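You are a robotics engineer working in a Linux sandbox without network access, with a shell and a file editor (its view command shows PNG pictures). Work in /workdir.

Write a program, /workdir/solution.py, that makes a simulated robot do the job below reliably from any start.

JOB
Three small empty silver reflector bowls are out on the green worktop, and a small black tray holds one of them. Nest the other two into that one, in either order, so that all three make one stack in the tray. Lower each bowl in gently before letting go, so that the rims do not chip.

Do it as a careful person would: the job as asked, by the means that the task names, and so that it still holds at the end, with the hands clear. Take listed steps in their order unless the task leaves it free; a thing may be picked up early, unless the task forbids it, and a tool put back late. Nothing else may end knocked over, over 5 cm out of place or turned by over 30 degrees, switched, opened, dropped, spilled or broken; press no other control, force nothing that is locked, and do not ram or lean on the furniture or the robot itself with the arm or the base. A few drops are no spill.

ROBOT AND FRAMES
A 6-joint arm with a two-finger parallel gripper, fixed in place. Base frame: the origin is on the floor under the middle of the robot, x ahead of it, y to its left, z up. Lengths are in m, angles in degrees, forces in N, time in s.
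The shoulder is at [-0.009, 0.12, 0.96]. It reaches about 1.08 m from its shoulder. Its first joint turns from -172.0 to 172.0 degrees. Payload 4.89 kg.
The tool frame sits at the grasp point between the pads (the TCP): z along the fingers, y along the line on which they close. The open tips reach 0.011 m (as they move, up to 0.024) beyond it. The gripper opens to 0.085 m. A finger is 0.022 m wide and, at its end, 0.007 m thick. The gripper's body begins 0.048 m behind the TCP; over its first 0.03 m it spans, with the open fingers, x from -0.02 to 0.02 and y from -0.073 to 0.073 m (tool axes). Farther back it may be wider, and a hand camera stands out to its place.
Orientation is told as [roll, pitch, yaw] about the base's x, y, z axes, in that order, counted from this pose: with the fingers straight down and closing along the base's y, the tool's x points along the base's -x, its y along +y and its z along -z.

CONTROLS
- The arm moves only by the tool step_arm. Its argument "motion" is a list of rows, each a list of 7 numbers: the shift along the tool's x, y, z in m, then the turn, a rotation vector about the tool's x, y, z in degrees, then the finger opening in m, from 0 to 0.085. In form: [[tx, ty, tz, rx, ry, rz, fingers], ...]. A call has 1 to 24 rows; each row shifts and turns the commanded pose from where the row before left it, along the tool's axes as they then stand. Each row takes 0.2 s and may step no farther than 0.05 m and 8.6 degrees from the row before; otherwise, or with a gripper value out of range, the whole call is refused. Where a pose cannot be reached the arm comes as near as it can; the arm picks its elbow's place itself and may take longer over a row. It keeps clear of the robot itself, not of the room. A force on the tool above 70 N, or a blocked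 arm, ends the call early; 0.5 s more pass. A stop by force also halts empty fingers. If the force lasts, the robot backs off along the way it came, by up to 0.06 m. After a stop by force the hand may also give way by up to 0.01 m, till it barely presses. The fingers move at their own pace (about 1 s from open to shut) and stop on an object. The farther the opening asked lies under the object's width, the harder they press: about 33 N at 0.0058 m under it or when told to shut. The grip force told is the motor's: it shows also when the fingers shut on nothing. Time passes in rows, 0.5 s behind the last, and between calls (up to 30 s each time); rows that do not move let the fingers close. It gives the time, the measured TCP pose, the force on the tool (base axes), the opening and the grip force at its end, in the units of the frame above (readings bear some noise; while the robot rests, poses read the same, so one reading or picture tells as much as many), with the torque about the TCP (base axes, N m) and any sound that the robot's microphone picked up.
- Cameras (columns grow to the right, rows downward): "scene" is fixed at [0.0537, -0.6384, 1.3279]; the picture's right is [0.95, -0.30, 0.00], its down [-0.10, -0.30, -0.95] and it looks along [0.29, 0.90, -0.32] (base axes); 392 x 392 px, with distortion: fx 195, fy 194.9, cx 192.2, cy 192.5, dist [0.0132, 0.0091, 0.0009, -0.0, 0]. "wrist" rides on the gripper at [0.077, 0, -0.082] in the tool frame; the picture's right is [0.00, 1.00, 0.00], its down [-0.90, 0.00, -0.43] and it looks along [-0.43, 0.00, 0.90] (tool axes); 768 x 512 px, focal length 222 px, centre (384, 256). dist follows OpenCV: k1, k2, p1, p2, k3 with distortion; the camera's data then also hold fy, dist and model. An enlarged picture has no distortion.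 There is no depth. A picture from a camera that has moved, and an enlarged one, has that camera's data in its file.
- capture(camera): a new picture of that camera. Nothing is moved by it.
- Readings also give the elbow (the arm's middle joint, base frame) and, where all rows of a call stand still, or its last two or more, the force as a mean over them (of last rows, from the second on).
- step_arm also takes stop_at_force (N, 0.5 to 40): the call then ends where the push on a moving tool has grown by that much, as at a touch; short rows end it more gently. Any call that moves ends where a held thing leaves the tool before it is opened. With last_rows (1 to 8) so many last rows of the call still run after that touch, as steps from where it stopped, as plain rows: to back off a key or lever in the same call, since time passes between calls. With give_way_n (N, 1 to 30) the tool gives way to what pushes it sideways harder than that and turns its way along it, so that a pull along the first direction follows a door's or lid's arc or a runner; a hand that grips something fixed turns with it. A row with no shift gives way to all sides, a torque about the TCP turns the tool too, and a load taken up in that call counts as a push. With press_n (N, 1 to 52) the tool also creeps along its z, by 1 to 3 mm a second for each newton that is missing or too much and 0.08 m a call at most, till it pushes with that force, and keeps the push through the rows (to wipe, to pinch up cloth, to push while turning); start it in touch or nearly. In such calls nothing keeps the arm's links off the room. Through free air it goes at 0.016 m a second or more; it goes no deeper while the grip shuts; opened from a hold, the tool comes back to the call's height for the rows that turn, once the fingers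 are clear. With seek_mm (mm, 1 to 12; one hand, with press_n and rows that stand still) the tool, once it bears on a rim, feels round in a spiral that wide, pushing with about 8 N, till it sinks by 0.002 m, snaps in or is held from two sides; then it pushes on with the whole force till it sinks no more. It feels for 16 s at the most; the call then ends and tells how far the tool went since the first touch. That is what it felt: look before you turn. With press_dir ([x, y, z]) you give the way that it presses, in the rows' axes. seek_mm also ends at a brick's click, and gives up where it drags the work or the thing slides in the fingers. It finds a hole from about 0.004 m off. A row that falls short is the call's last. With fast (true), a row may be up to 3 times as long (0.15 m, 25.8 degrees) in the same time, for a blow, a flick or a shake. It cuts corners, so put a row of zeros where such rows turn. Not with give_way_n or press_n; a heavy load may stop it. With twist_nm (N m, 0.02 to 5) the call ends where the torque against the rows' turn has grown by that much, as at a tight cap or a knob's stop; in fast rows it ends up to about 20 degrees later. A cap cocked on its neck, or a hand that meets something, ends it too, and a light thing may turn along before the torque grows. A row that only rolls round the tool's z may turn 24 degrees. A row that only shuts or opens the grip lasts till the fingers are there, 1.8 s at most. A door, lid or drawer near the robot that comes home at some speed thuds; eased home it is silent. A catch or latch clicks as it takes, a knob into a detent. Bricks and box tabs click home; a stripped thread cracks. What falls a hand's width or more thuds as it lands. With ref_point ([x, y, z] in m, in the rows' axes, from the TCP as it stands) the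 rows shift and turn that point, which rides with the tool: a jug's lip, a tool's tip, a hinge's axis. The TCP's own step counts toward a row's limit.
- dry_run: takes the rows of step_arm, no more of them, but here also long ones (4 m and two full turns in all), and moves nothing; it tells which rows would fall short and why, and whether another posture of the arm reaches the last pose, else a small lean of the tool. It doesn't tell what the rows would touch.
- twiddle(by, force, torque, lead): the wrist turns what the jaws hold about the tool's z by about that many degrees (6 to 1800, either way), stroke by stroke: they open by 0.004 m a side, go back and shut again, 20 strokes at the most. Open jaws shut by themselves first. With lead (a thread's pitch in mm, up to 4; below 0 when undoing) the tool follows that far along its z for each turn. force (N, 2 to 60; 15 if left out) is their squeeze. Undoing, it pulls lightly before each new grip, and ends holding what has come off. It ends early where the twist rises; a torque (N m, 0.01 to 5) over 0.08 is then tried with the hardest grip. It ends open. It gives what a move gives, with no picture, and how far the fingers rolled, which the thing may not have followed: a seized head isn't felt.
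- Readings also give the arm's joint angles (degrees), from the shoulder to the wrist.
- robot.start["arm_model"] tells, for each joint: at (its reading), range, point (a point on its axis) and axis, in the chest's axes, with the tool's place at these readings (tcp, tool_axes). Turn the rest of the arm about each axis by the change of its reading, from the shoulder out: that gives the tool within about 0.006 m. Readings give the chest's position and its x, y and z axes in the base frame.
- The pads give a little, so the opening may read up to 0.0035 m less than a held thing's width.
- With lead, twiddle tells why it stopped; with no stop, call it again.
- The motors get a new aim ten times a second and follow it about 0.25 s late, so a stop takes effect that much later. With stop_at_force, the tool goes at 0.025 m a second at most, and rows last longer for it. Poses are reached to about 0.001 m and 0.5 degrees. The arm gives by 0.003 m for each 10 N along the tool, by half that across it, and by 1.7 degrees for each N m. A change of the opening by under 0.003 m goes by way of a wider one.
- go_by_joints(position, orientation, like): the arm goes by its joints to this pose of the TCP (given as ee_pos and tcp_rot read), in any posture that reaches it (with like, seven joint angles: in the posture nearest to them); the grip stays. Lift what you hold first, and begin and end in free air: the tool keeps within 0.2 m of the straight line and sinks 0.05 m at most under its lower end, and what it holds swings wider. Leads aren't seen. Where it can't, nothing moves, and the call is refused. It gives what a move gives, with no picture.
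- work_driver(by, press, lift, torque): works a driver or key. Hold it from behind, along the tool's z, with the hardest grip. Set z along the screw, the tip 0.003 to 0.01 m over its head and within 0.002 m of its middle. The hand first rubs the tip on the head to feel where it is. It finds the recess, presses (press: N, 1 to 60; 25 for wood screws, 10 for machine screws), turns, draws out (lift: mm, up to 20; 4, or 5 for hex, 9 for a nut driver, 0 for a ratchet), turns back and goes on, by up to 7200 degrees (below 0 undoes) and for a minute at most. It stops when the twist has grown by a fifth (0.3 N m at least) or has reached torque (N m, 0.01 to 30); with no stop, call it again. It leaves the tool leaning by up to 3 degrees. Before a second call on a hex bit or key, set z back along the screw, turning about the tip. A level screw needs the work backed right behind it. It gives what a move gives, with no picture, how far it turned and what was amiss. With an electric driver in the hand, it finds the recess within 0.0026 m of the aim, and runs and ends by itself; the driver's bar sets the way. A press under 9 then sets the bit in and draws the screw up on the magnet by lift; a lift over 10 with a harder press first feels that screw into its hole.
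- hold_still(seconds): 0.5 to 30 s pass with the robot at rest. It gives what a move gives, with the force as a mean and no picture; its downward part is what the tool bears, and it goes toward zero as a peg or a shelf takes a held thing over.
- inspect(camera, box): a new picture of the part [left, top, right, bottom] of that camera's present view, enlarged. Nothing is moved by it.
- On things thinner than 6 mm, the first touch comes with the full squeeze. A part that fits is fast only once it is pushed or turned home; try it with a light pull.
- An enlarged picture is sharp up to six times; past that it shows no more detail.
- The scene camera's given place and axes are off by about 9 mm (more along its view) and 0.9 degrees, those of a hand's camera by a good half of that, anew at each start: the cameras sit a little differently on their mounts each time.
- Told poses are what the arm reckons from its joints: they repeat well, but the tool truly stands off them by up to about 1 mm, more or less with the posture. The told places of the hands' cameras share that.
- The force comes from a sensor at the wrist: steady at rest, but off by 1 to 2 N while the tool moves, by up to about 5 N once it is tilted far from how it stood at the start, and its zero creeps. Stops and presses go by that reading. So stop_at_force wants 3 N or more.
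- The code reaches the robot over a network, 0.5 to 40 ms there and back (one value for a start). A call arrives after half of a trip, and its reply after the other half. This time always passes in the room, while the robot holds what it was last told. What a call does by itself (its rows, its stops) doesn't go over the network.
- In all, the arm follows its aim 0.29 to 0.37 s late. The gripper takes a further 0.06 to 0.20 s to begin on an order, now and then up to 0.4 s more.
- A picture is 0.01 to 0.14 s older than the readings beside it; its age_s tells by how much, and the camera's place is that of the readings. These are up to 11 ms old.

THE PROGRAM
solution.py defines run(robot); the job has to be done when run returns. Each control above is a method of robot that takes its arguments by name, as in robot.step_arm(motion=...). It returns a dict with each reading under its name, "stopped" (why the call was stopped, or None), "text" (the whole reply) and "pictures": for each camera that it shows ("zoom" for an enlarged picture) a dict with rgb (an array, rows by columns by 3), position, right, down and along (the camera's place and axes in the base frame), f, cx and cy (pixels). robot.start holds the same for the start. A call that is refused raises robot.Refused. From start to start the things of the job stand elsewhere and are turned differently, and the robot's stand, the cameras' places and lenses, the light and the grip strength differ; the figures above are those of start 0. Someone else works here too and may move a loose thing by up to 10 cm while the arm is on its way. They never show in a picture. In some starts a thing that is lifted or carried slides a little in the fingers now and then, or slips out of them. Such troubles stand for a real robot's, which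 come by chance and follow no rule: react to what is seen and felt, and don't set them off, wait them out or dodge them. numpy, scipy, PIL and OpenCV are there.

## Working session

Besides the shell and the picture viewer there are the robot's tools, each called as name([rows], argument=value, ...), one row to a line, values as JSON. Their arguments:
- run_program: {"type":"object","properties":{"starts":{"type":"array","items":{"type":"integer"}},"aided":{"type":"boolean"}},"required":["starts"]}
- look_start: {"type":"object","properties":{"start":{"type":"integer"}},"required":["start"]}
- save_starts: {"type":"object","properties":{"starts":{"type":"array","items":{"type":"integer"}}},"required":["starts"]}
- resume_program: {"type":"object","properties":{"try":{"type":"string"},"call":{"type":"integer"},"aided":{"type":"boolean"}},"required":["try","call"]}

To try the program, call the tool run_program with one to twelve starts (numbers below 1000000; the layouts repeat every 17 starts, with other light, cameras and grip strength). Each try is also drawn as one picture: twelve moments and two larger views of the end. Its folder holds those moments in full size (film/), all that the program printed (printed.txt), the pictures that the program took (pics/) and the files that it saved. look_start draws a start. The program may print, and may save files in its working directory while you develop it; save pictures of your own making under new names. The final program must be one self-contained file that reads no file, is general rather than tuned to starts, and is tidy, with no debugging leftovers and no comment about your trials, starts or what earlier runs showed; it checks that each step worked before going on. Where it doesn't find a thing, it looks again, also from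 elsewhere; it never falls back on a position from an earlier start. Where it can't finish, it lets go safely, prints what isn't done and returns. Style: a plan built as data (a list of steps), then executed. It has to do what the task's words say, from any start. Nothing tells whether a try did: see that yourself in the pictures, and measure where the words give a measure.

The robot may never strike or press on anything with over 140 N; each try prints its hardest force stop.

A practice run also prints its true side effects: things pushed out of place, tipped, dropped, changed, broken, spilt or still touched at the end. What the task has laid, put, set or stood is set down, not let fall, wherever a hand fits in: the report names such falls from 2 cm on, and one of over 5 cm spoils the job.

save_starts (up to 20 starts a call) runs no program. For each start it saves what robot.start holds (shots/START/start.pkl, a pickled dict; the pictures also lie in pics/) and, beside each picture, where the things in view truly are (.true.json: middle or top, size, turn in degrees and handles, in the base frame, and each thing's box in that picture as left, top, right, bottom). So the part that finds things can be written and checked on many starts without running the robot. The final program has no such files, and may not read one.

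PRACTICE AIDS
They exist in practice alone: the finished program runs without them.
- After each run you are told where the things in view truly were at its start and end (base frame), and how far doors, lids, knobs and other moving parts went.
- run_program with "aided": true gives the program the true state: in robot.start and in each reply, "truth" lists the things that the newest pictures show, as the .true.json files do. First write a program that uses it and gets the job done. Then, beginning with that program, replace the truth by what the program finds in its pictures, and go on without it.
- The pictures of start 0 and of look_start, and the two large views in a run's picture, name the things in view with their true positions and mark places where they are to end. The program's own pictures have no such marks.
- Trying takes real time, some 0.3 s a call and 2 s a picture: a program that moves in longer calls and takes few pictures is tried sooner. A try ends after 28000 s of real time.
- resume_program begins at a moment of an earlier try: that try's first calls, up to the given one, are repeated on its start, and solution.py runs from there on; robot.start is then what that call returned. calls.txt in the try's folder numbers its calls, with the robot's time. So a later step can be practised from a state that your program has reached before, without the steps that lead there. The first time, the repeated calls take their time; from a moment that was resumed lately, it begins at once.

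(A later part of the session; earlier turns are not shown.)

run_program(starts=[0,1,2,3,4,5,6,7,8,9,10,11], aided=true)

```text
start 0: the program ran to its end; ended at 56 s after 53 calls; force stops 0; side effects: none; picture: runs/005_start0/film.png
truly, at the start (base frame, m): reflector middle [0.472, 0.8, 0.773], turned -2.0 degrees; reflector middle [0.748, 0.356, 0.773], turned 65.0 degrees
truly, at the end (base frame, m): reflector middle [0.687, 0.544, 0.784], turned -25.0 degrees; reflector middle [0.687, 0.544, 0.777], turned -45.0 degrees; reflector middle [0.687, 0.544, 0.791], turned 65.0 degrees; bit box middle [0.686, 0.544, 0.771], turned -45.0 degrees; green-ringed torch middle [0.848, 0.686, 0.783], turned -47.0 degrees; unscrewed torch middle [0.771, 0.757, 0.783], turned -44.0 degrees; yellow-ringed torch middle [0.909, 0.626, 0.783], turned 138.0 degrees; unscrewed torch middle [0.711, 0.817, 0.783], turned -49.0 degrees; unscrewed torch middle [0.65, 0.877, 0.783], turned -41.0 degrees; wiping cloth middle [1.006, 0.49, 0.761], its own corners [[0.909, 0.487, 0.761], [1.005, 0.404, 0.763], [1.095, 0.49, 0.764], [1.001, 0.574, 0.762]], 100% lying open; lens ring middle [0.817, 0.93, 0.767], turned -45.0 degrees
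truly, parts that move: yellow-ringed torch plug slider slides from 0 (shut) to 16 (open) mm: 0 at the start, 0 to 0 on the way, 0 at the end; yellow-ringed torch switch slides from 0 (shut) to 5 (open) mm: -0 at the start, -0 to -0 on the way, -0 at the end; torch plug slider slides from 0 (shut) to 16 (open) mm: 0 at the start, 0 to 0 on the way, 0 at the end; green-ringed torch plug slider slides from 0 (shut) to 16 (open) mm: 0 at the start, 0 to 0 on the way, 0 at the end
0), ([0.748, 0.356, 0.773], 0)]
  t=34.9 [0.6861, 0.5437, 0.8139] err [ 0.1 -0.3  3.8] [-0.2 -0.1 -0.2] F [-0.2, 0.1, 0.8] gap 0.0431 18.1 stopped in row 21: the force on the tool changed by as much as was asked; the commanded pose now lies on the row's line, as far along as the tool got {}
TRUTH seat [([1.3, 0.3, 29.9], 0), ([1.3, 0.3, 36.9], 0), ([0.748, 0.356, 0.773], 0)]
  t=36.2 [0.6861, 0.5436, 0.8138] err [ 0.  -0.1 -0.1] [0. 0. 0.] F [-0.3, 0.1, 0.4] gap 0.0564 0.0 None {}
  t=37.4 [0.6859, 0.5434, 0.8647] err [-0.2 -0.3  0.8] [-0.2 -0.1 -0.2] F [0.5, 0.8, -0.8] gap 0.0564 0.0 None {}
TRUTH after [([0.685, 0.543, 0.784], 0), ([0.685, 0.543, 0.777], 0), ([0.748, 0.356, 0.773], 0)]
LEAN 0
  t=39.2 [0.7482, 0.3558, 0.8527] err [ 0.2 -0.2 -0.3] [0.  0.4 0.3] F [-0.4, -0.4, -0.2] gap 0.0623 0.0 None {}
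TRUTH hover [([0.685, 0.543, 0.784], 0), ([0.685, 0.543, 0.777], 0), ([0.748, 0.356, 0.773], 0)]
  t=40.4 [0.7482, 0.3555, 0.8033] err [ 0.2 -0.5  0.2] [-0.1  0.4 -0.1] F [0.3, 0.5, 0.0] gap 0.0623 0.1 None {}
TRUTH pre [([0.685, 0.543, 0.784], 0), ([0.685, 0.543, 0.777], 0), ([-0.3, 0.5, 30.3], 0)]
  t=42.3 [0.748, 0.3555, 0.803] err [-0.  -0.5 -0.1] [-0.1  0.4 -0.1] F [-0.2, 0.0, -0.1] gap 0.046 31.8 None {}
  t=44.3 [0.748, 0.3555, 0.8481] err [-0.  -0.5 -0. ] [-0.   0.3 -0.1] F [-0.4, 0.2, -0.7] gap 0.0435 18.1 None {}
TRUTH lift [([0.685, 0.543, 0.784], 0), ([0.685, 0.543, 0.777], 0), ([-0.4, 0.4, 30.1], 1)]
  t=46.9 [0.6859, 0.5444, 0.848] err [-0.1  0.4  0.2] [ 0.2  0.1 -0. ] F [0.4, -0.3, -1.6] gap 0.0435 18.1 None {}
TRUTH over [([0.685, 0.543, 0.784], 0), ([0.685, 0.543, 0.777], 0), ([-0.5, 0.3, 30.0], 1)]
  t=48.8 [0.6862, 0.5443, 0.8286] err [0.2 0.3 0.8] [ 0.2  0.1 -0. ] F [-0.4, 0.0, 0.2] gap 0.0435 18.1 None {}
TRUTH low [([1.8, -0.3, 44.6], 0), ([0.685, 0.543, 0.777], 0), ([-1.1, -0.1, 29.6], 1)]
  t=53.7 [0.6865, 0.5442, 0.8203] err [0.5 0.2 3.5] [ 0.2  0.1 -0. ] F [0.5, 0.8, 0.6] gap 0.0435 18.2 stopped in row 22: the force on the tool changed by as much as was asked; the commanded pose now lies on the row's line, as far along as the tool got {}
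TRUTH seat [([-0.2, -0.6, 36.3], 0), ([-0.2, -0.6, 43.3], 0), ([-0.9, 0.2, 29.3], 1)]
  t=54.9 [0.6865, 0.5442, 0.8203] err [0. 0. 0.] [0. 0. 0.] F [0.0, 0.2, -0.3] gap 0.0564 0.1 None {}
  t=56.2 [0.686, 0.5438, 0.8703] err [-0.5 -0.4 -0. ] [-0.2  0.1 -0. ] F [-0.2, 0.9, -1.2] gap 0.0564 0.0 None {}
TRUTH after [([0.687, 0.544, 0.784], 0), ([0.687, 0.544, 0.777], 0), ([0.687, 0.544, 0.791], 0)]

start 1: the program ran to its end; ended at 55 s after 53 calls; force stops 0; side effects: none; picture: runs/005_start1/film.png
truly, at the start (base frame, m): reflector middle [0.424, 0.715, 0.773], turned 70.0 degrees; reflector middle [0.686, 0.544, 0.777], turned -45.0 degrees; reflector middle [0.766, 0.384, 0.773], turned 3.0 degrees
truly, at the end (base frame, m): reflector middle [0.685, 0.544, 0.783], turned 46.0 degrees; reflector middle [0.685, 0.544, 0.777], turned -44.0 degrees; reflector middle [0.685, 0.544, 0.791], turned 15.0 degrees; bit box middle [0.686, 0.544, 0.771], turned -45.0 degrees; green-ringed torch middle [0.848, 0.686, 0.783], turned -47.0 degrees; unscrewed torch middle [0.771, 0.757, 0.783], turned -44.0 degrees; yellow-ringed torch middle [0.909, 0.626, 0.783], turned 138.0 degrees; unscrewed torch middle [0.711, 0.817, 0.783], turned -49.0 degrees; unscrewed torch middle [0.65, 0.877, 0.783], turned -41.0 degrees; wiping cloth middle [1.006, 0.49, 0.761], its own corners [[0.909, 0.487, 0.761], [1.005, 0.404, 0.763], [1.095, 0.49, 0.764], [1.001, 0.574, 0.762]], 100% lying open; lens ring middle [0.817, 0.93, 0.767], turned -45.0 degrees
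truly, parts that move: yellow-ringed torch plug slider slides from 0 (shut) to 16 (open) mm: 0 at the start, 0 to 0 on the way, 0 at the end; yellow-ringed torch switch slides from 0 (shut) to 5 (open) mm: -0 at the start, -0 to -0 on the way, -0 at the end; torch plug slider slides from 0 (shut) to 16 (open) mm: 0 at the start, 0 to 0 on the way, 0 at the end; green-ringed torch plug slider slides from 0 (shut) to 16 (open) mm: 0 at the start, 0 to 0 on the way, 0 at the end; tester power switch turns from -12 (shut) to 12 (open) degrees: -12 at the start, -12 to -12 on the way, -12 at the end
0), ([0.6, -0.0, 44.9], 0), ([0.766, 0.384, 0.773], 0)]
  t=35.4 [0.6862, 0.5441, 0.8138] err [0.2 0.1 3.7] [ 0.1  0.1 -0.3] F [0.0, -0.3, 1.0] gap 0.0459 23.1 stopped in row 22: the force on the tool changed by as much as was asked; the commanded pose now lies on the row's line, as far along as the tool got {}
TRUTH seat [([1.0, 0.7, 30.8], 0), ([1.0, 0.6, 36.8], 0), ([0.766, 0.384, 0.773], 0)]
  t=36.6 [0.6862, 0.5441, 0.8138] err [0. 0. 0.] [0. 0. 0.] F [-0.2, -0.5, 0.8] gap 0.0561 0.0 None {}
  t=37.8 [0.686, 0.545, 0.8638] err [-0.2  0.9 -0. ] [-0.4 -0.2  0.2] F [0.2, -0.5, 0.8] gap 0.0561 0.0 None {}
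TRUTH after [([0.685, 0.544, 0.783], 0), ([0.685, 0.544, 0.777], 0), ([0.766, 0.384, 0.773], 0)]
LEAN 0
  t=39.5 [0.7664, 0.3842, 0.8532] err [0.4 0.2 0.2] [-0.1 -0.   0.4] F [-0.1, 0.4, 0.6] gap 0.0621 0.1 None {}
TRUTH hover [([0.685, 0.544, 0.783], 0), ([0.685, 0.544, 0.777], 0), ([0.766, 0.384, 0.773], 0)]
  t=40.7 [0.7667, 0.3839, 0.8038] err [ 0.7 -0.1  0.7] [-0.2 -0.1  0.4] F [0.2, 0.4, 1.2] gap 0.0621 0.1 None {}
TRUTH pre [([0.685, 0.544, 0.783], 0), ([0.685, 0.544, 0.777], 0), ([0.6, 0.5, 30.8], 0)]
  t=42.7 [0.7667, 0.3839, 0.8036] err [ 0.7 -0.1  0.5] [-0.3 -0.1  0.4] F [1.0, 0.6, 1.0] gap 0.0435 13.3 None {}
  t=44.1 [0.7663, 0.3843, 0.8486] err [0.3 0.3 0.5] [-0.2 -0.1  0.4] F [0.4, -0.5, 0.4] gap 0.0435 14.2 None {}
TRUTH lift [([0.685, 0.544, 0.783], 0), ([0.685, 0.544, 0.777], 0), ([0.8, 1.3, 30.6], 0)]
  t=46.5 [0.6858, 0.5443, 0.8484] err [-0.2  0.3  0.6] [ 0.1 -0.2 -0.1] F [0.2, -0.6, 0.5] gap 0.0435 13.6 None {}
TRUTH over [([0.685, 0.544, 0.783], 0), ([0.685, 0.544, 0.777], 0), ([0.3, 1.1, 30.4], 0)]
  t=48.1 [0.6862, 0.5445, 0.8286] err [0.2 0.5 0.8] [ 0.1 -0.2 -0.1] F [0.9, 0.3, 1.0] gap 0.0435 13.4 None {}
TRUTH low [([0.685, 0.544, 0.783], 0), ([0.685, 0.544, 0.777], 0), ([1.3, 0.5, 30.6], 0)]
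  t=52.6 [0.6862, 0.5441, 0.8207] err [0.2 0.1 3.9] [ 0.1 -0.2 -0.1] F [-0.3, 0.4, 1.6] gap 0.0435 13.9 stopped in row 20: the force on the tool changed by as much as was asked; the commanded pose now lies on the row's line, as far along as the tool got {}
TRUTH seat [([1.1, 0.8, 37.7], 0), ([1.1, 0.8, 43.7], 0), ([1.1, 0.8, 30.7], 0)]
  t=53.8 [0.6862, 0.5441, 0.8207] err [0. 0. 0.] [0. 0. 0.] F [-0.1, 0.2, 0.6] gap 0.0567 0.1 None {}
  t=55.0 [0.6862, 0.544, 0.8712] err [ 0.  -0.1  0.5] [0.1 0.2 0.4] F [0.3, -0.5, 0.0] gap 0.0567 0.0 None {}
TRUTH after [([0.685, 0.544, 0.783], 0), ([0.685, 0.544, 0.777], 0), ([0.685, 0.544, 0.791], 0)]

start 2: the program ran to its end; ended at 58 s after 53 calls; force stops 0; side effects: none; picture: runs/005_start2/film.png
truly, at the start (base frame, m): reflector middle [0.498, 0.823, 0.773], turned 159.0 degrees; reflector middle [0.722, 0.361, 0.773], turned -57.0 degrees
truly, at the end (base frame, m): reflector middle [0.686, 0.544, 0.784], turned 165.0 degrees; reflector middle [0.686, 0.544, 0.777], turned -44.0 degrees; reflector middle [0.686, 0.544, 0.792], turned -45.0 degrees; bit box middle [0.686, 0.544, 0.771], turned -45.0 degrees; green-ringed torch middle [0.848, 0.686, 0.783], turned -47.0 degrees; unscrewed torch middle [0.771, 0.757, 0.783], turned -44.0 degrees; yellow-ringed torch middle [0.909, 0.626, 0.783], turned 138.0 degrees; unscrewed torch middle [0.711, 0.817, 0.783], turned -49.0 degrees; unscrewed torch middle [0.65, 0.877, 0.783], turned -41.0 degrees; wiping cloth middle [1.006, 0.49, 0.761], its own corners [[0.909, 0.487, 0.761], [1.005, 0.404, 0.763], [1.095, 0.49, 0.764], [1.001, 0.574, 0.762]], 100% lying open
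truly, parts that move: yellow-ringed torch plug slider slides from 0 (shut) to 16 (open) mm: 0 at the start, 0 to 0 on the way, 0 at the end; yellow-ringed torch switch slides from 0 (shut) to 5 (open) mm: -0 at the start, -0 to -0 on the way, -0 at the end; torch plug slider slides from 0 (shut) to 16 (open) mm: 0 at the start, 0 to 0 on the way, 0 at the end; green-ringed torch plug slider slides from 0 (shut) to 16 (open) mm: 0 at the start, 0 to 0 on the way, 0 at the end
22, 0.361, 0.773], 0)]
  t=37.4 [0.6846, 0.5424, 0.8152] err [ 0.4 -0.   5.2] [ 0.1 -0.   0. ] F [-0.3, 0.6, 0.8] gap 0.0451 17.9 stopped in row 19: the force on the tool changed by as much as was asked; the commanded pose now lies on the row's line, as far along as the tool got {}
TRUTH seat [([3.7, 0.1, 31.0], 3), ([4.0, 0.9, 38.0], 2), ([0.722, 0.361, 0.773], 0)]
  t=38.5 [0.6846, 0.5424, 0.8151] err [ 0.   0.  -0.1] [0. 0. 0.] F [-0.3, 0.5, -0.1] gap 0.0563 0.0 None {}
  t=39.8 [0.6848, 0.5422, 0.8651] err [ 0.2 -0.2 -0.1] [-0.2 -0.1  0.1] F [-0.7, 0.4, -0.1] gap 0.0563 0.0 None {}
TRUTH after [([0.685, 0.544, 0.784], 0), ([0.685, 0.544, 0.777], 0), ([0.722, 0.361, 0.773], 0)]
LEAN 0
  t=41.6 [0.7209, 0.361, 0.8531] err [-1.1  0.   0.1] [ 0.1 -0.  -0. ] F [0.0, 0.4, -0.3] gap 0.0623 0.0 None {}
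TRUTH hover [([0.685, 0.544, 0.784], 0), ([0.685, 0.544, 0.777], 0), ([0.722, 0.361, 0.773], 0)]
  t=42.9 [0.7214, 0.3612, 0.8039] err [-0.6  0.2  0.8] [ 0.  -0.1  0.1] F [-0.2, 0.3, 0.4] gap 0.0623 0.0 None {}
TRUTH pre [([0.685, 0.544, 0.784], 0), ([0.685, 0.544, 0.777], 0), ([-0.4, -0.5, 30.9], 0)]
  t=44.9 [0.7213, 0.3612, 0.8039] err [-0.7  0.2  0.8] [ 0.  -0.1  0.1] F [-0.3, 0.2, 0.8] gap 0.0458 19.3 None {}
  t=46.4 [0.7209, 0.361, 0.8487] err [-1.1  0.   0.6] [-0.  -0.   0.1] F [-0.2, 0.2, -0.8] gap 0.0458 19.6 None {}
TRUTH lift [([0.685, 0.544, 0.784], 0), ([0.685, 0.544, 0.777], 0), ([-1.0, -0.5, 30.7], 0)]
  t=49.1 [0.6851, 0.5438, 0.8477] err [-0.9 -0.2 -0.1] [-0.1 -0.1 -0.1] F [0.4, 0.2, 0.0] gap 0.0458 19.5 None {}
TRUTH over [([0.685, 0.544, 0.784], 0), ([0.685, 0.544, 0.777], 0), ([-0.8, -0.4, 30.7], 0)]
  t=51.0 [0.6856, 0.5441, 0.8286] err [-0.4  0.1  0.8] [-0.1 -0.1 -0.1] F [0.0, 0.2, 0.2] gap 0.0458 19.4 None {}
TRUTH low [([0.5, 0.4, 44.6], 0), ([0.685, 0.544, 0.777], 0), ([-0.2, -0.3, 30.6], 0)]
  t=55.1 [0.6853, 0.544, 0.8222] err [-0.7  0.   5.4] [-0.1 -0.1 -0.1] F [0.0, 1.0, 0.8] gap 0.0458 18.9 stopped in row 18: the force on the tool changed by as much as was asked; the commanded pose now lies on the row's line, as far along as the tool got {}
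TRUTH seat [([-0.5, -0.4, 38.2], 0), ([0.686, 0.544, 0.777], 0), ([-0.5, -0.4, 31.2], 0)]
  t=56.4 [0.6853, 0.544, 0.8222] err [0. 0. 0.] [0. 0. 0.] F [-0.1, 1.1, 0.0] gap 0.0563 0.0 None {}
  t=57.7 [0.6854, 0.544, 0.8725] err [0.1 0.  0.3] [-0.1 -0.1 -0.1] F [0.0, 0.5, -0.2] gap 0.0563 0.0 None {}
TRUTH after [([0.686, 0.544, 0.784], 0), ([0.686, 0.544, 0.777], 0), ([0.686, 0.544, 0.792], 0)]

start 3: the program ran to its end; ended at 53 s after 53 calls; force stops 0; side effects: none; picture: runs/005_start3/film.png
truly, at the start (base frame, m): reflector middle [0.622, 0.68, 0.773], turned -88.0 degrees; reflector middle [0.686, 0.615, 0.777], turned -45.0 degrees; reflector middle [0.895, 0.499, 0.773], turned -104.0 degrees
truly, at the end (base frame, m): reflector middle [0.686, 0.616, 0.783], turned -91.0 degrees; reflector middle [0.686, 0.616, 0.777], turned -46.0 degrees; reflector middle [0.686, 0.616, 0.79], turned -91.0 degrees; bit box middle [0.686, 0.615, 0.771], turned -45.0 degrees; green-ringed torch middle [0.848, 0.757, 0.783], turned -47.0 degrees; unscrewed torch middle [0.771, 0.827, 0.783], turned -44.0 degrees; yellow-ringed torch middle [0.909, 0.696, 0.783], turned 138.0 degrees; yellow-ringed torch switch middle [0.923, 0.713, 0.804], slid to -0.0 (shut 0.0, open 0.005); unscrewed torch middle [0.711, 0.887, 0.783], turned -49.0 degrees; lens ring middle [0.907, 0.812, 0.791], turned -47.0 degrees; lens ring middle [0.962, 0.756, 0.791], turned 138.0 degrees; unscrewed torch middle [0.65, 0.947, 0.783], turned -41.0 degrees; wiping cloth middle [1.006, 0.561, 0.761], its own corners [[0.909, 0.558, 0.761], [1.005, 0.474, 0.763], [1.095, 0.56, 0.764], [1.001, 0.645, 0.762]], 100% lying open; lens ring middle [0.817, 1.001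, 0.767], turned -45.0 degrees
truly, parts that move: yellow-ringed torch plug slider slides from 0 (shut) to 16 (open) mm: 0 at the start, 0 to 0 on the way, 0 at the end; torch plug slider slides from 0 (shut) to 16 (open) mm: 0 at the start, 0 to 0 on the way, 0 at the end; yellow-ringed torch switch slides from 0 (shut) to 5 (open) mm: -0 at the start, -0 to -0 on the way, -0 at the end; green-ringed torch plug slider slides from 0 (shut) to 16 (open) mm: 0 at the start, 0 to 0 on the way, 0 at the end; tester power switch turns from -12 (shut) to 12 (open) degrees: -12 at the start, -12 to -12 on the way, -12 at the end
), ([0.895, 0.499, 0.773], 0)]
  t=32.3 [0.685, 0.615, 0.813] err [-1.   0.   2.9] [-0.  0.  0.] F [-0.2, 0.0, 0.4] gap 0.0461 19.8 stopped in row 21: the force on the tool changed by as much as was asked; the commanded pose now lies on the row's line, as far along as the tool got {}
TRUTH seat [([-0.7, 0.7, 30.0], 0), ([-0.7, 0.7, 36.0], 0), ([0.895, 0.499, 0.773], 0)]
  t=33.5 [0.6849, 0.615, 0.8129] err [-0.1  0.  -0.1] [0. 0. 0.] F [-0.4, -0.3, 0.2] gap 0.0564 0.2 None {}
  t=34.8 [0.685, 0.6152, 0.8633] err [0.  0.2 0.3] [0. 0. 0.] F [-0.5, 0.3, -0.6] gap 0.0564 0.0 None {}
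TRUTH after [([0.685, 0.616, 0.783], 0), ([0.685, 0.616, 0.777], 0), ([0.895, 0.499, 0.773], 0)]
LEAN 15
  t=36.6 [0.8908, 0.4962, 0.8519] err [-0.4 -0.5 -0.5] [ 0.3  0.3 -0.1] F [-0.4, 0.6, 0.0] gap 0.0624 0.0 None {}
TRUTH hover [([0.685, 0.616, 0.783], 0), ([0.685, 0.616, 0.777], 0), ([0.895, 0.499, 0.773], 0)]
  t=37.9 [0.8916, 0.4966, 0.8026] err [ 0.4 -0.1  0.1] [ 0.2  0.1 -0.1] F [-0.4, 0.5, -0.2] gap 0.0624 0.2 None {}
TRUTH pre [([0.685, 0.616, 0.783], 0), ([0.685, 0.616, 0.777], 0), ([3.7, 0.2, 29.7], 0)]
  t=39.8 [0.8915, 0.4966, 0.8025] err [ 0.3 -0.1 -0. ] [ 0.2  0.1 -0.1] F [-0.3, 0.6, -0.1] gap 0.0463 22.6 None {}
  t=41.2 [0.8911, 0.4964, 0.8473] err [-0.1 -0.3 -0.2] [ 0.2  0.1 -0.1] F [-0.3, 0.8, -0.9] gap 0.0463 22.8 None {}
TRUTH lift [([0.685, 0.616, 0.783], 0), ([0.685, 0.616, 0.777], 0), ([2.6, 0.9, 29.7], 0)]
  t=44.2 [0.6835, 0.6116, 0.8465] err [ 0.7 -0.3 -0.7] [-0.3  0.1 -0.1] F [-0.2, 0.3, -0.4] gap 0.0463 22.2 None {}
TRUTH over [([0.685, 0.616, 0.783], 0), ([0.685, 0.616, 0.777], 0), ([3.5, 0.7, 29.6], 1)]
  t=46.0 [0.6832, 0.612, 0.827] err [ 0.4  0.1 -0.2] [-0.3  0.1 -0.1] F [-0.3, 0.6, -0.3] gap 0.0463 22.3 None {}
TRUTH low [([7.2, 1.7, 43.6], 0), ([0.685, 0.616, 0.777], 0), ([3.0, 1.0, 30.2], 1)]
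  t=50.6 [0.6832, 0.6119, 0.8192] err [0.4 0.  3. ] [-0.3  0.1 -0.1] F [-0.5, 0.5, 0.7] gap 0.0463 22.6 stopped in row 20: the force on the tool changed by as much as was asked; the commanded pose now lies on the row's line, as far along as the tool got {}
TRUTH seat [([4.5, 1.0, 36.2], 0), ([6.0, 1.0, 42.1], 0), ([2.7, 1.0, 29.5], 1)]
  t=51.9 [0.6832, 0.6118, 0.8192] err [ 0.  -0.1  0. ] [ 0.4 -0.2 -0. ] F [-0.2, 0.4, -0.2] gap 0.0564 0.1 None {}
  t=53.1 [0.6833, 0.6118, 0.8689] err [ 0.1 -0.1 -0.3] [ 0.1 -0.  -0.2] F [-0.4, 0.2, -0.6] gap 0.0564 0.0 None {}
TRUTH after [([0.686, 0.616, 0.783], 0), ([0.686, 0.616, 0.777], 0), ([0.686, 0.616, 0.79], 0)]

start 4: the program ran to its end; ended at 57 s after 53 calls; force stops 0; side effects: none; picture: runs/005_start4/film.png
truly, at the start (base frame, m): reflector middle [0.5, 0.825, 0.773], turned -15.0 degrees; reflector middle [0.686, 0.615, 0.777], turned -45.0 degrees; reflector middle [0.778, 0.402, 0.773], turned -75.0 degrees
truly, at the end (base frame, m): reflector middle [0.686, 0.616, 0.784], turned -32.0 degrees; reflector middle [0.686, 0.616, 0.777], turned -44.0 degrees; reflector middle [0.686, 0.616, 0.791], turned -62.0 degrees; bit box middle [0.686, 0.615, 0.771], turned -45.0 degrees; green-ringed torch middle [0.848, 0.757, 0.783], turned -47.0 degrees; unscrewed torch middle [0.771, 0.827, 0.783], turned -44.0 degrees; yellow-ringed torch middle [0.909, 0.696, 0.783], turned 138.0 degrees; unscrewed torch middle [0.711, 0.887, 0.783], turned -49.0 degrees; lens ring middle [0.907, 0.812, 0.791], turned -47.0 degrees; lens ring middle [0.962, 0.756, 0.791], turned 138.0 degrees; unscrewed torch middle [0.65, 0.947, 0.783], turned -41.0 degrees; wiping cloth middle [1.006, 0.561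, 0.761], its own corners [[0.909, 0.558, 0.761], [1.005, 0.474, 0.763], [1.095, 0.56, 0.764], [1.001, 0.645, 0.762]], 100% lying open; lens ring middle [0.817, 1.001, 0.767], turned -45.0 degrees
truly, parts that move: yellow-ringed torch plug slider slides from 0 (shut) to 16 (open) mm: 0 at the start, 0 to 0 on the way, 0 at the end; torch plug slider slides from 0 (shut) to 16 (open) mm: 0 at the start, 0 to 0 on the way, 0 at the end; yellow-ringed torch switch slides from 0 (shut) to 5 (open) mm: -0 at the start, -0 to -0 on the way, -0 at the end; green-ringed torch plug slider slides from 0 (shut) to 16 (open) mm: 0 at the start, 0 to 0 on the way, 0 at the end; tester power switch turns from -12 (shut) to 12 (open) degrees: -12 at the start, -12 to -12 on the way, -12 at the end
, 0), ([0.778, 0.402, 0.773], 0)]
  t=35.7 [0.6847, 0.6127, 0.8139] err [ 0.4 -0.6  3.9] [ 0.  -0.   0.1] F [-0.4, 0.5, 0.8] gap 0.0448 26.3 stopped in row 18: the force on the tool changed by as much as was asked; the commanded pose now lies on the row's line, as far along as the tool got {}
TRUTH seat [([1.6, 0.7, 30.0], 0), ([3.3, 1.4, 36.8], 0), ([0.778, 0.402, 0.773], 0)]
  t=37.3 [0.6848, 0.6126, 0.8138] err [ 0.1 -0.1 -0.1] [-0.  -0.  -0.1] F [-0.4, 0.3, 0.1] gap 0.056 0.0 None {}
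  t=38.5 [0.6847, 0.6127, 0.8635] err [ 0.   0.  -0.4] [-0. -0.  0.] F [-0.3, -0.2, -0.3] gap 0.056 0.1 None {}
TRUTH after [([0.685, 0.615, 0.784], 0), ([0.685, 0.615, 0.777], 0), ([0.778, 0.402, 0.773], 0)]
LEAN 0
  t=40.4 [0.7763, 0.4013, 0.8534] err [-1.7 -0.7  0.4] [ 0.2  0.  -0.2] F [0.0, 0.4, -0.4] gap 0.0619 0.1 None {}
TRUTH hover [([0.685, 0.615, 0.784], 0), ([0.685, 0.615, 0.777], 0), ([0.778, 0.402, 0.773], 0)]
  t=41.7 [0.7769, 0.402, 0.8035] err [-1.1 -0.   0.4] [ 0.  -0.1 -0.2] F [0.0, 0.6, 0.5] gap 0.0619 0.0 None {}
TRUTH pre [([0.685, 0.615, 0.784], 0), ([0.685, 0.615, 0.777], 0), ([-0.9, -0.5, 30.5], 0)]
  t=43.7 [0.7769, 0.4019, 0.8036] err [-1.1 -0.1  0.5] [ 0.  -0.1 -0.2] F [0.4, 0.7, 0.4] gap 0.0445 25.7 None {}
  t=45.1 [0.7769, 0.402, 0.8483] err [-1.1 -0.   0.2] [ 0.  -0.1 -0.2] F [0.2, 0.6, -0.4] gap 0.0445 25.6 None {}
TRUTH lift [([0.685, 0.615, 0.784], 0), ([0.685, 0.615, 0.777], 0), ([-0.5, 0.8, 30.3], 0)]
  t=48.2 [0.6855, 0.6156, 0.848] err [-0.5  0.6  0.2] [-0.1  0.  -0.4] F [0.3, 0.6, 0.4] gap 0.0445 26.0 None {}
TRUTH over [([0.685, 0.615, 0.784], 0), ([0.685, 0.615, 0.777], 0), ([-0.7, -0.0, 31.0], 0)]
  t=49.8 [0.686, 0.6151, 0.8281] err [0.  0.1 0.3] [-0.1  0.  -0.4] F [0.0, 0.4, 0.4] gap 0.0445 25.7 None {}
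TRUTH low [([0.7, 0.7, 44.1], 0), ([0.685, 0.615, 0.777], 0), ([-0.7, 0.7, 30.1], 0)]
  t=54.1 [0.6857, 0.6152, 0.8217] err [-0.3  0.2  4.9] [-0.1  0.  -0.4] F [0.6, 0.4, 0.8] gap 0.0445 25.7 stopped in row 18: the force on the tool changed by as much as was asked; the commanded pose now lies on the row's line, as far along as the tool got {}
TRUTH seat [([-0.8, 0.4, 37.7], 0), ([-0.9, 0.4, 44.7], 0), ([-0.8, 0.4, 30.7], 0)]
  t=55.3 [0.6857, 0.6152, 0.8217] err [0. 0. 0.] [0. 0. 0.] F [0.3, 0.6, 0.5] gap 0.0568 0.1 None {}
  t=56.5 [0.686, 0.6155, 0.8714] err [ 0.3  0.3 -0.3] [-0.2  0.1  0.1] F [0.3, 0.2, -0.4] gap 0.0568 0.1 None {}
TRUTH after [([0.686, 0.616, 0.784], 0), ([0.686, 0.616, 0.777], 0), ([0.686, 0.616, 0.791], 0)]

start 5: the program ran to its end; ended at 52 s after 53 calls; force stops 0; side effects: none; picture: runs/005_start5/film.png
truly, at the start (base frame, m): reflector middle [0.746, 0.586, 0.773], turned 121.0 degrees; reflector middle [0.65, 0.58, 0.777], turned -45.0 degrees; reflector middle [0.555, 0.561, 0.773], turned 161.0 degrees
truly, at the end (base frame, m): reflector middle [0.651, 0.58, 0.784], turned 124.0 degrees; reflector middle [0.651, 0.58, 0.777], turned -46.0 degrees; reflector middle [0.651, 0.58, 0.791], turned 158.0 degrees; bit box middle [0.65, 0.58, 0.771], turned -45.0 degrees; green-ringed torch middle [0.813, 0.722, 0.783], turned -47.0 degrees; unscrewed torch middle [0.735, 0.792, 0.783], turned -44.0 degrees; yellow-ringed torch middle [0.873, 0.661, 0.783], turned 138.0 degrees; unscrewed torch middle [0.675, 0.852, 0.783], turned -49.0 degrees; unscrewed torch middle [0.615, 0.912, 0.783], turned -41.0 degrees; wiping cloth middle [0.97, 0.526, 0.761], its own corners [[0.874, 0.523, 0.761],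 [0.969, 0.439, 0.763], [1.059, 0.525, 0.764], [0.965, 0.61, 0.762]], 100% lying open
truly, parts that move: yellow-ringed torch plug slider slides from 0 (shut) to 16 (open) mm: 0 at the start, 0 to 0 on the way, 0 at the end; yellow-ringed torch switch slides from 0 (shut) to 5 (open) mm: -0 at the start, -0 to -0 on the way, -0 at the end; torch plug slider slides from 0 (shut) to 16 (open) mm: 0 at the start, 0 to 0 on the way, 0 at the end; green-ringed torch plug slider slides from 0 (shut) to 16 (open) mm: 0 at the start, 0 to 0 on the way, 0 at the end
3, 30.9], 1), ([0.1, -0.4, 43.9], 0), ([0.555, 0.561, 0.773], 0)]
  t=33.4 [0.6497, 0.5801, 0.8145] err [-0.3  0.1  4.4] [ 0.1  0.1 -0.3] F [-0.2, 0.4, 0.3] gap 0.0456 18.9 stopped in row 19: the force on the tool changed by as much as was asked; the commanded pose now lies on the row's line, as far along as the tool got {}
TRUTH seat [([-0.1, -0.3, 30.5], 1), ([-0.1, -0.3, 37.5], 0), ([0.555, 0.561, 0.773], 0)]
  t=34.5 [0.6497, 0.58, 0.8145] err [ 0.  -0.1  0. ] [0. 0. 0.] F [-0.2, 0.3, 0.1] gap 0.0568 0.1 None {}
  t=35.7 [0.6499, 0.5799, 0.8646] err [ 0.2 -0.2  0.1] [0.1 0.1 0.2] F [-0.7, 0.8, -0.5] gap 0.0568 0.0 None {}
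TRUTH after [([0.65, 0.58, 0.784], 0), ([0.65, 0.58, 0.777], 0), ([0.555, 0.561, 0.773], 0)]
LEAN 0
  t=37.0 [0.5551, 0.5609, 0.853] err [ 0.1 -0.1 -0. ] [0.1 0.  0.1] F [0.0, 0.6, 0.1] gap 0.0616 0.0 None {}
TRUTH hover [([0.65, 0.58, 0.784], 0), ([0.65, 0.58, 0.777], 0), ([0.555, 0.561, 0.773], 0)]
  t=38.3 [0.5555, 0.5606, 0.8028] err [ 0.5 -0.4 -0.3] [0.1 0.2 0. ] F [-0.4, 0.5, 0.4] gap 0.0616 0.1 None {}
TRUTH pre [([0.65, 0.58, 0.784], 0), ([0.65, 0.58, 0.777], 0), ([-0.0, 0.5, 29.8], 0)]
  t=39.6 [0.5554, 0.5606, 0.803] err [ 0.4 -0.4 -0.1] [0.1 0.2 0. ] F [-0.4, 0.0, 0.2] gap 0.0429 11.3 None {}
  t=41.0 [0.555, 0.5607, 0.8485] err [-0.  -0.3  0.4] [0.1 0.2 0. ] F [0.6, 0.5, -0.8] gap 0.0429 11.6 None {}
TRUTH lift [([0.65, 0.58, 0.784], 0), ([0.65, 0.58, 0.777], 0), ([-0.3, 0.1, 30.5], 0)]
  t=42.7 [0.6507, 0.5797, 0.8476] err [ 0.7 -0.3 -0.2] [ 0.1 -0.1  0.3] F [0.4, 1.0, -0.2] gap 0.0429 11.6 None {}
TRUTH over [([0.65, 0.58, 0.784], 0), ([0.65, 0.58, 0.777], 0), ([-0.4, 0.0, 29.6], 0)]
  t=44.6 [0.6505, 0.5795, 0.8285] err [ 0.5 -0.5  0.7] [ 0.1 -0.1  0.3] F [0.2, 1.2, -0.2] gap 0.0429 11.9 None {}
TRUTH low [([0.1, 0.7, 44.5], 0), ([0.65, 0.58, 0.777], 0), ([-0.7, 0.0, 29.5], 0)]
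  t=49.0 [0.6506, 0.5795, 0.8207] err [ 0.6 -0.5  3.9] [ 0.1 -0.1  0.3] F [-0.4, 0.8, 1.3] gap 0.0429 12.0 stopped in row 19: the force on the tool changed by as much as was asked; the commanded pose now lies on the row's line, as far along as the tool got {}
TRUTH seat [([-0.6, 0.1, 36.7], 0), ([-0.6, 0.1, 43.7], 0), ([-0.6, 0.1, 29.7], 0)]
  t=50.2 [0.6506, 0.5795, 0.8207] err [0. 0. 0.] [0. 0. 0.] F [-0.5, 0.6, 0.6] gap 0.0563 0.0 None {}
  t=51.5 [0.6504, 0.5794, 0.8709] err [-0.2 -0.1  0.2] [-0.3  0.  -0.2] F [0.5, 0.8, -1.2] gap 0.0563 0.0 None {}
TRUTH after [([0.651, 0.58, 0.784], 0), ([0.651, 0.58, 0.777], 0), ([0.651, 0.58, 0.791], 0)]

start 6: the program ran to its end; ended at 59 s after 53 calls; force stops 0; side effects: none; picture: runs/005_start6/film.png
truly, at the start (base frame, m): reflector middle [0.615, 0.615, 0.777], turned -45.0 degrees; reflector middle [0.665, 0.472, 0.773], turned -176.0 degrees
truly, at the end (base frame, m): reflector middle [0.616, 0.615, 0.791], turned 102.0 degrees; reflector middle [0.616, 0.615, 0.777], turned -45.0 degrees; reflector middle [0.616, 0.615, 0.784], turned -168.0 degrees; bit box middle [0.615, 0.616, 0.771], turned -45.0 degrees; green-ringed torch plug slider middle [0.733, 0.715, 0.766], slid to 0.0 (shut 0.0, open 0.016); torch plug slider middle [0.657, 0.784, 0.766], slid to 0.0 (shut 0.0, open 0.016); green-ringed torch middle [0.777, 0.757, 0.783], turned -47.0 degrees; unscrewed torch middle [0.7, 0.828, 0.783], turned -44.0 degrees; yellow-ringed torch middle [0.838, 0.697, 0.783], turned 138.0 degrees; unscrewed torch middle [0.64, 0.888, 0.783], turned -49.0 degrees; lens ring middle [0.836, 0.812, 0.791], turned -47.0 degrees; lens ring middle [0.891, 0.757, 0.791], turned 138.0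 degrees; wiping cloth middle [0.935, 0.561, 0.761], its own corners [[0.838, 0.558, 0.761], [0.934, 0.475, 0.763], [1.024, 0.561, 0.764], [0.93, 0.645, 0.762]], 100% lying open; unscrewed torch middle [0.579, 0.948, 0.783], turned -41.0 degrees
truly, parts that move: yellow-ringed torch plug slider slides from 0 (shut) to 16 (open) mm: 0 at the start, 0 to 0 on the way, 0 at the end; yellow-ringed torch switch slides from 0 (shut) to 5 (open) mm: -0 at the start, -0 to -0 on the way, -0 at the end; torch plug slider slides from 0 (shut) to 16 (open) mm: 0 at the start, 0 to 0 on the way, 0 at the end; green-ringed torch plug slider slides from 0 (shut) to 16 (open) mm: 0 at the start, 0 to 0 on the way, 0 at the end
]
  t=31.5 [0.6154, 0.6145, 0.8208] err [ 0.4 -0.5 -0.3] [ 0.  0. -0.] F [0.0, 0.2, 0.3] gap 0.0451 22.4 None {}
TRUTH low [([-0.1, 0.6, 43.8], 0), ([-0.0, -0.8, 29.8], 0)]
  t=35.8 [0.6153, 0.6144, 0.8143] err [ 0.3 -0.6  4.2] [ 0.  0. -0.] F [-0.1, 0.0, 0.7] gap 0.0451 22.2 stopped in row 18: the force on the tool changed by as much as was asked; the commanded pose now lies on the row's line, as far along as the tool got {}
TRUTH seat [([-0.2, -0.8, 37.3], 0), ([-0.2, -0.8, 30.3], 0)]
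  t=37.0 [0.6153, 0.6144, 0.8143] err [0. 0. 0.] [0. 0. 0.] F [-0.3, 0.0, -0.1] gap 0.0563 0.1 None {}
  t=38.3 [0.6153, 0.6144, 0.8651] err [0.  0.  0.8] [ 0.  0. -0.] F [-0.1, -0.1, -0.5] gap 0.0563 0.0 None {}
TRUTH after [([0.616, 0.614, 0.777], 0), ([0.616, 0.614, 0.784], 0)]
LEAN 30
  t=40.9 [0.4345, 0.9265, 0.8501] err [-1.3  0.4 -0.6] [-0.2 -0.1 -0.1] F [-0.3, 0.2, 1.4] gap 0.0623 0.0 None {}
TRUTH hover [([0.439, 0.934, 0.773], 0), ([0.616, 0.614, 0.784], 0)]
  t=42.2 [0.4356, 0.9265, 0.8008] err [-0.2  0.4 -0. ] [ 0.  -0.2 -0.1] F [-0.3, 0.2, 1.9] gap 0.0623 0.0 None {}
TRUTH pre [([6.8, -0.2, 28.2], 0), ([0.616, 0.614, 0.784], 0)]
  t=44.1 [0.4356, 0.9265, 0.8008] err [-0.2  0.4 -0. ] [ 0.  -0.2 -0.1] F [0.2, 0.0, 2.2] gap 0.0455 22.4 None {}
  t=45.5 [0.4355, 0.9265, 0.8457] err [-0.3  0.4 -0.1] [ 0.  -0.2 -0.1] F [-0.5, -0.2, 1.6] gap 0.0455 22.5 None {}
TRUTH lift [([6.7, -0.3, 28.1], 0), ([0.616, 0.614, 0.784], 0)]
  t=50.0 [0.6094, 0.6084, 0.8458] err [ 0.1 -0.2  0.3] [-0.4 -0.3  0.1] F [-0.6, -0.1, 1.2] gap 0.0455 22.3 None {}
TRUTH over [([7.0, -0.2, 28.0], 0), ([0.616, 0.614, 0.777], 0), ([0.616, 0.614, 0.784], 0)]
  t=51.9 [0.6091, 0.6085, 0.8255] err [-0.2 -0.1 -0. ] [-0.4 -0.3  0.1] F [-0.7, 0.2, 1.8] gap 0.0455 22.3 None {}
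TRUTH low [([6.7, -0.5, 27.8], 0), ([0.616, 0.614, 0.777], 0), ([13.1, -1.1, 40.3], 0)]
  t=56.6 [0.6098, 0.6093, 0.8185] err [0.5 0.7 4. ] [-0.4 -0.3  0.1] F [-1.2, 0.0, 2.7] gap 0.0455 22.3 stopped in row 21: the force on the tool changed by as much as was asked; the commanded pose now lies on the row's line, as far along as the tool got {}
TRUTH seat [([6.4, -0.6, 28.0], 0), ([13.4, -0.5, 40.2], 0), ([9.9, -0.5, 34.1], 1)]
  t=57.7 [0.6098, 0.6093, 0.8185] err [0. 0. 0.] [0. 0. 0.] F [-1.3, 0.1, 2.0] gap 0.0556 0.0 None {}
  t=58.9 [0.6095, 0.6089, 0.8684] err [-0.3 -0.4 -0.1] [0.2 0.2 0.1] F [-0.6, -0.1, 1.1] gap 0.0556 0.0 None {}
TRUTH after [([0.616, 0.615, 0.791], 0), ([0.616, 0.615, 0.777], 0), ([0.616, 0.615, 0.784], 0)]

start 7: the program ran to its end; ended at 54 s after 53 calls; force stops 0; side effects: none; picture: runs/005_start7/film.png
truly, at the start (base frame, m): reflector middle [0.481, 0.666, 0.773], turned -169.0 degrees; reflector middle [0.615, 0.544, 0.777], turned -45.0 degrees; reflector middle [0.622, 0.378, 0.773], turned 66.0 degrees
truly, at the end (base frame, m): reflector middle [0.615, 0.545, 0.784], turned 145.0 degrees; reflector middle [0.615, 0.545, 0.777], turned -44.0 degrees; reflector middle [0.615, 0.545, 0.792], turned 76.0 degrees; bit box middle [0.615, 0.544, 0.771], turned -45.0 degrees; green-ringed torch middle [0.777, 0.686, 0.783], turned -47.0 degrees; unscrewed torch middle [0.7, 0.757, 0.783], turned -44.0 degrees; yellow-ringed torch middle [0.838, 0.626, 0.783], turned 138.0 degrees; unscrewed torch middle [0.64, 0.817, 0.783], turned -49.0 degrees; lens ring middle [0.836, 0.741, 0.791], turned -47.0 degrees; lens ring middle [0.892, 0.685, 0.791], turned 138.0 degrees; unscrewed torch middle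 [0.58, 0.877, 0.783], turned -41.0 degrees; wiping cloth middle [0.935, 0.49, 0.761], its own corners [[0.839, 0.487, 0.761], [0.934, 0.404, 0.763], [1.024, 0.49, 0.764], [0.93, 0.574, 0.762]], 100% lying open; lens ring middle [0.746, 0.93, 0.767], turned -45.0 degrees
truly, parts that move: yellow-ringed torch plug slider slides from 0 (shut) to 16 (open) mm: 0 at the start, 0 to 0 on the way, 0 at the end; yellow-ringed torch switch slides from 0 (shut) to 5 (open) mm: -0 at the start, -0 to -0 on the way, -0 at the end; torch plug slider slides from 0 (shut) to 16 (open) mm: 0 at the start, 0 to 0 on the way, 0 at the end; green-ringed torch plug slider slides from 0 (shut) to 16 (open) mm: 0 at the start, 0 to 0 on the way, 0 at the end
0), ([0.622, 0.378, 0.773], 0)]
  t=33.4 [0.6152, 0.5441, 0.8135] err [0.2 0.1 3.4] [ 0.1 -0.1 -0. ] F [0.1, 0.3, 0.6] gap 0.0451 23.6 stopped in row 21: the force on the tool changed by as much as was asked; the commanded pose now lies on the row's line, as far along as the tool got {}
TRUTH seat [([0.3, 0.1, 29.5], 1), ([0.3, 0.1, 36.5], 0), ([0.622, 0.378, 0.773], 0)]
  t=34.7 [0.6152, 0.5441, 0.8135] err [0. 0. 0.] [0. 0. 0.] F [0.3, 0.2, -0.1] gap 0.0563 0.1 None {}
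  t=35.9 [0.6152, 0.5442, 0.8636] err [0.  0.1 0.1] [ 0.1 -0.1 -0. ] F [0.1, 0.6, -0.3] gap 0.0563 0.1 None {}
TRUTH after [([0.615, 0.544, 0.784], 0), ([0.615, 0.544, 0.777], 0), ([0.622, 0.378, 0.773], 0)]
LEAN 0
  t=37.6 [0.6215, 0.3775, 0.8534] err [-0.5 -0.5  0.4] [ 0.   0.1 -0. ] F [-0.6, 0.1, -0.5] gap 0.0623 0.0 None {}
TRUTH hover [([0.615, 0.544, 0.784], 0), ([0.615, 0.544, 0.777], 0), ([0.622, 0.378, 0.773], 0)]
  t=38.9 [0.6215, 0.3774, 0.8037] err [-0.5 -0.6  0.6] [-0.3  0.2  0.1] F [0.1, 0.3, 0.1] gap 0.0623 0.0 None {}
TRUTH pre [([0.615, 0.544, 0.784], 0), ([0.615, 0.544, 0.777], 0), ([-0.9, 0.3, 30.7], 0)]
  t=41.0 [0.6215, 0.3774, 0.8039] err [-0.5 -0.6  0.8] [-0.3  0.2  0.1] F [-0.1, 0.3, 0.2] gap 0.0451 24.6 None {}
  t=42.5 [0.6216, 0.3773, 0.8485] err [-0.4 -0.7  0.4] [-0.3  0.2  0.1] F [0.5, -0.1, 0.2] gap 0.0451 23.9 None {}
TRUTH lift [([0.615, 0.544, 0.784], 0), ([0.615, 0.544, 0.777], 0), ([-0.1, 1.0, 30.5], 0)]
  t=44.9 [0.6147, 0.5443, 0.8479] err [-0.3  0.3  0.1] [-0.1  0.   0.1] F [-0.5, 0.3, 0.3] gap 0.0451 24.8 None {}
TRUTH over [([0.615, 0.544, 0.784], 0), ([0.615, 0.544, 0.777], 0), ([-0.8, 0.3, 30.9], 0)]
  t=46.6 [0.615, 0.5443, 0.8285] err [-0.   0.3  0.7] [-0.1  0.   0.1] F [-0.2, -0.3, 0.0] gap 0.0451 24.5 None {}
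TRUTH low [([0.1, -0.1, 44.5], 0), ([0.615, 0.544, 0.777], 0), ([-0.5, 0.6, 31.5], 0)]
  t=50.7 [0.6149, 0.5442, 0.8221] err [-0.1  0.2  5.3] [-0.1  0.   0.1] F [-0.1, 0.3, 0.3] gap 0.0451 24.1 stopped in row 18: the force on the tool changed by as much as was asked; the commanded pose now lies on the row's line, as far along as the tool got {}
TRUTH seat [([-0.7, 0.6, 38.1], 0), ([0.615, 0.545, 0.777], 0), ([-0.7, 0.6, 31.1], 0)]
  t=52.4 [0.6149, 0.5442, 0.8222] err [0.  0.  0.1] [0. 0. 0.] F [-0.3, 0.1, 0.3] gap 0.0563 0.1 None {}
  t=53.7 [0.6147, 0.5442, 0.8718] err [-0.2  0.  -0.3] [-0.1  0.   0.1] F [0.1, 0.0, 0.2] gap 0.056 0.0 None {}
TRUTH after [([0.615, 0.545, 0.784], 0), ([0.615, 0.545, 0.777], 0), ([0.615, 0.545, 0.792], 0)]

start 8: the program ran to its end; ended at 51 s after 53 calls; force stops 0; side effects: none; picture: runs/005_start8/film.png
truly, at the start (base frame, m): reflector middle [0.593, 0.535, 0.773], turned 65.0 degrees; reflector middle [0.651, 0.58, 0.777], turned -45.0 degrees; reflector middle [0.692, 0.648, 0.773], turned 56.0 degrees
truly, at the end (base frame, m): reflector middle [0.651, 0.581, 0.784], turned 67.0 degrees; reflector middle [0.651, 0.581, 0.777], turned -45.0 degrees; reflector middle [0.651, 0.581, 0.792], turned 55.0 degrees; bit box middle [0.651, 0.58, 0.771], turned -45.0 degrees; green-ringed torch middle [0.813, 0.721, 0.783], turned -47.0 degrees; unscrewed torch middle [0.735, 0.792, 0.783], turned -44.0 degrees; yellow-ringed torch middle [0.873, 0.661, 0.783], turned 138.0 degrees; unscrewed torch middle [0.675, 0.852, 0.783], turned -49.0 degrees; lens ring middle [0.872, 0.776, 0.791], turned -47.0 degrees; lens ring middle [0.927, 0.721, 0.791], turned 138.0 degrees; unscrewed torch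 middle [0.615, 0.912, 0.783], turned -41.0 degrees; wiping cloth middle [0.97, 0.525, 0.761], its own corners [[0.874, 0.522, 0.761], [0.969, 0.439, 0.763], [1.059, 0.525, 0.764], [0.966, 0.609, 0.762]], 100% lying open
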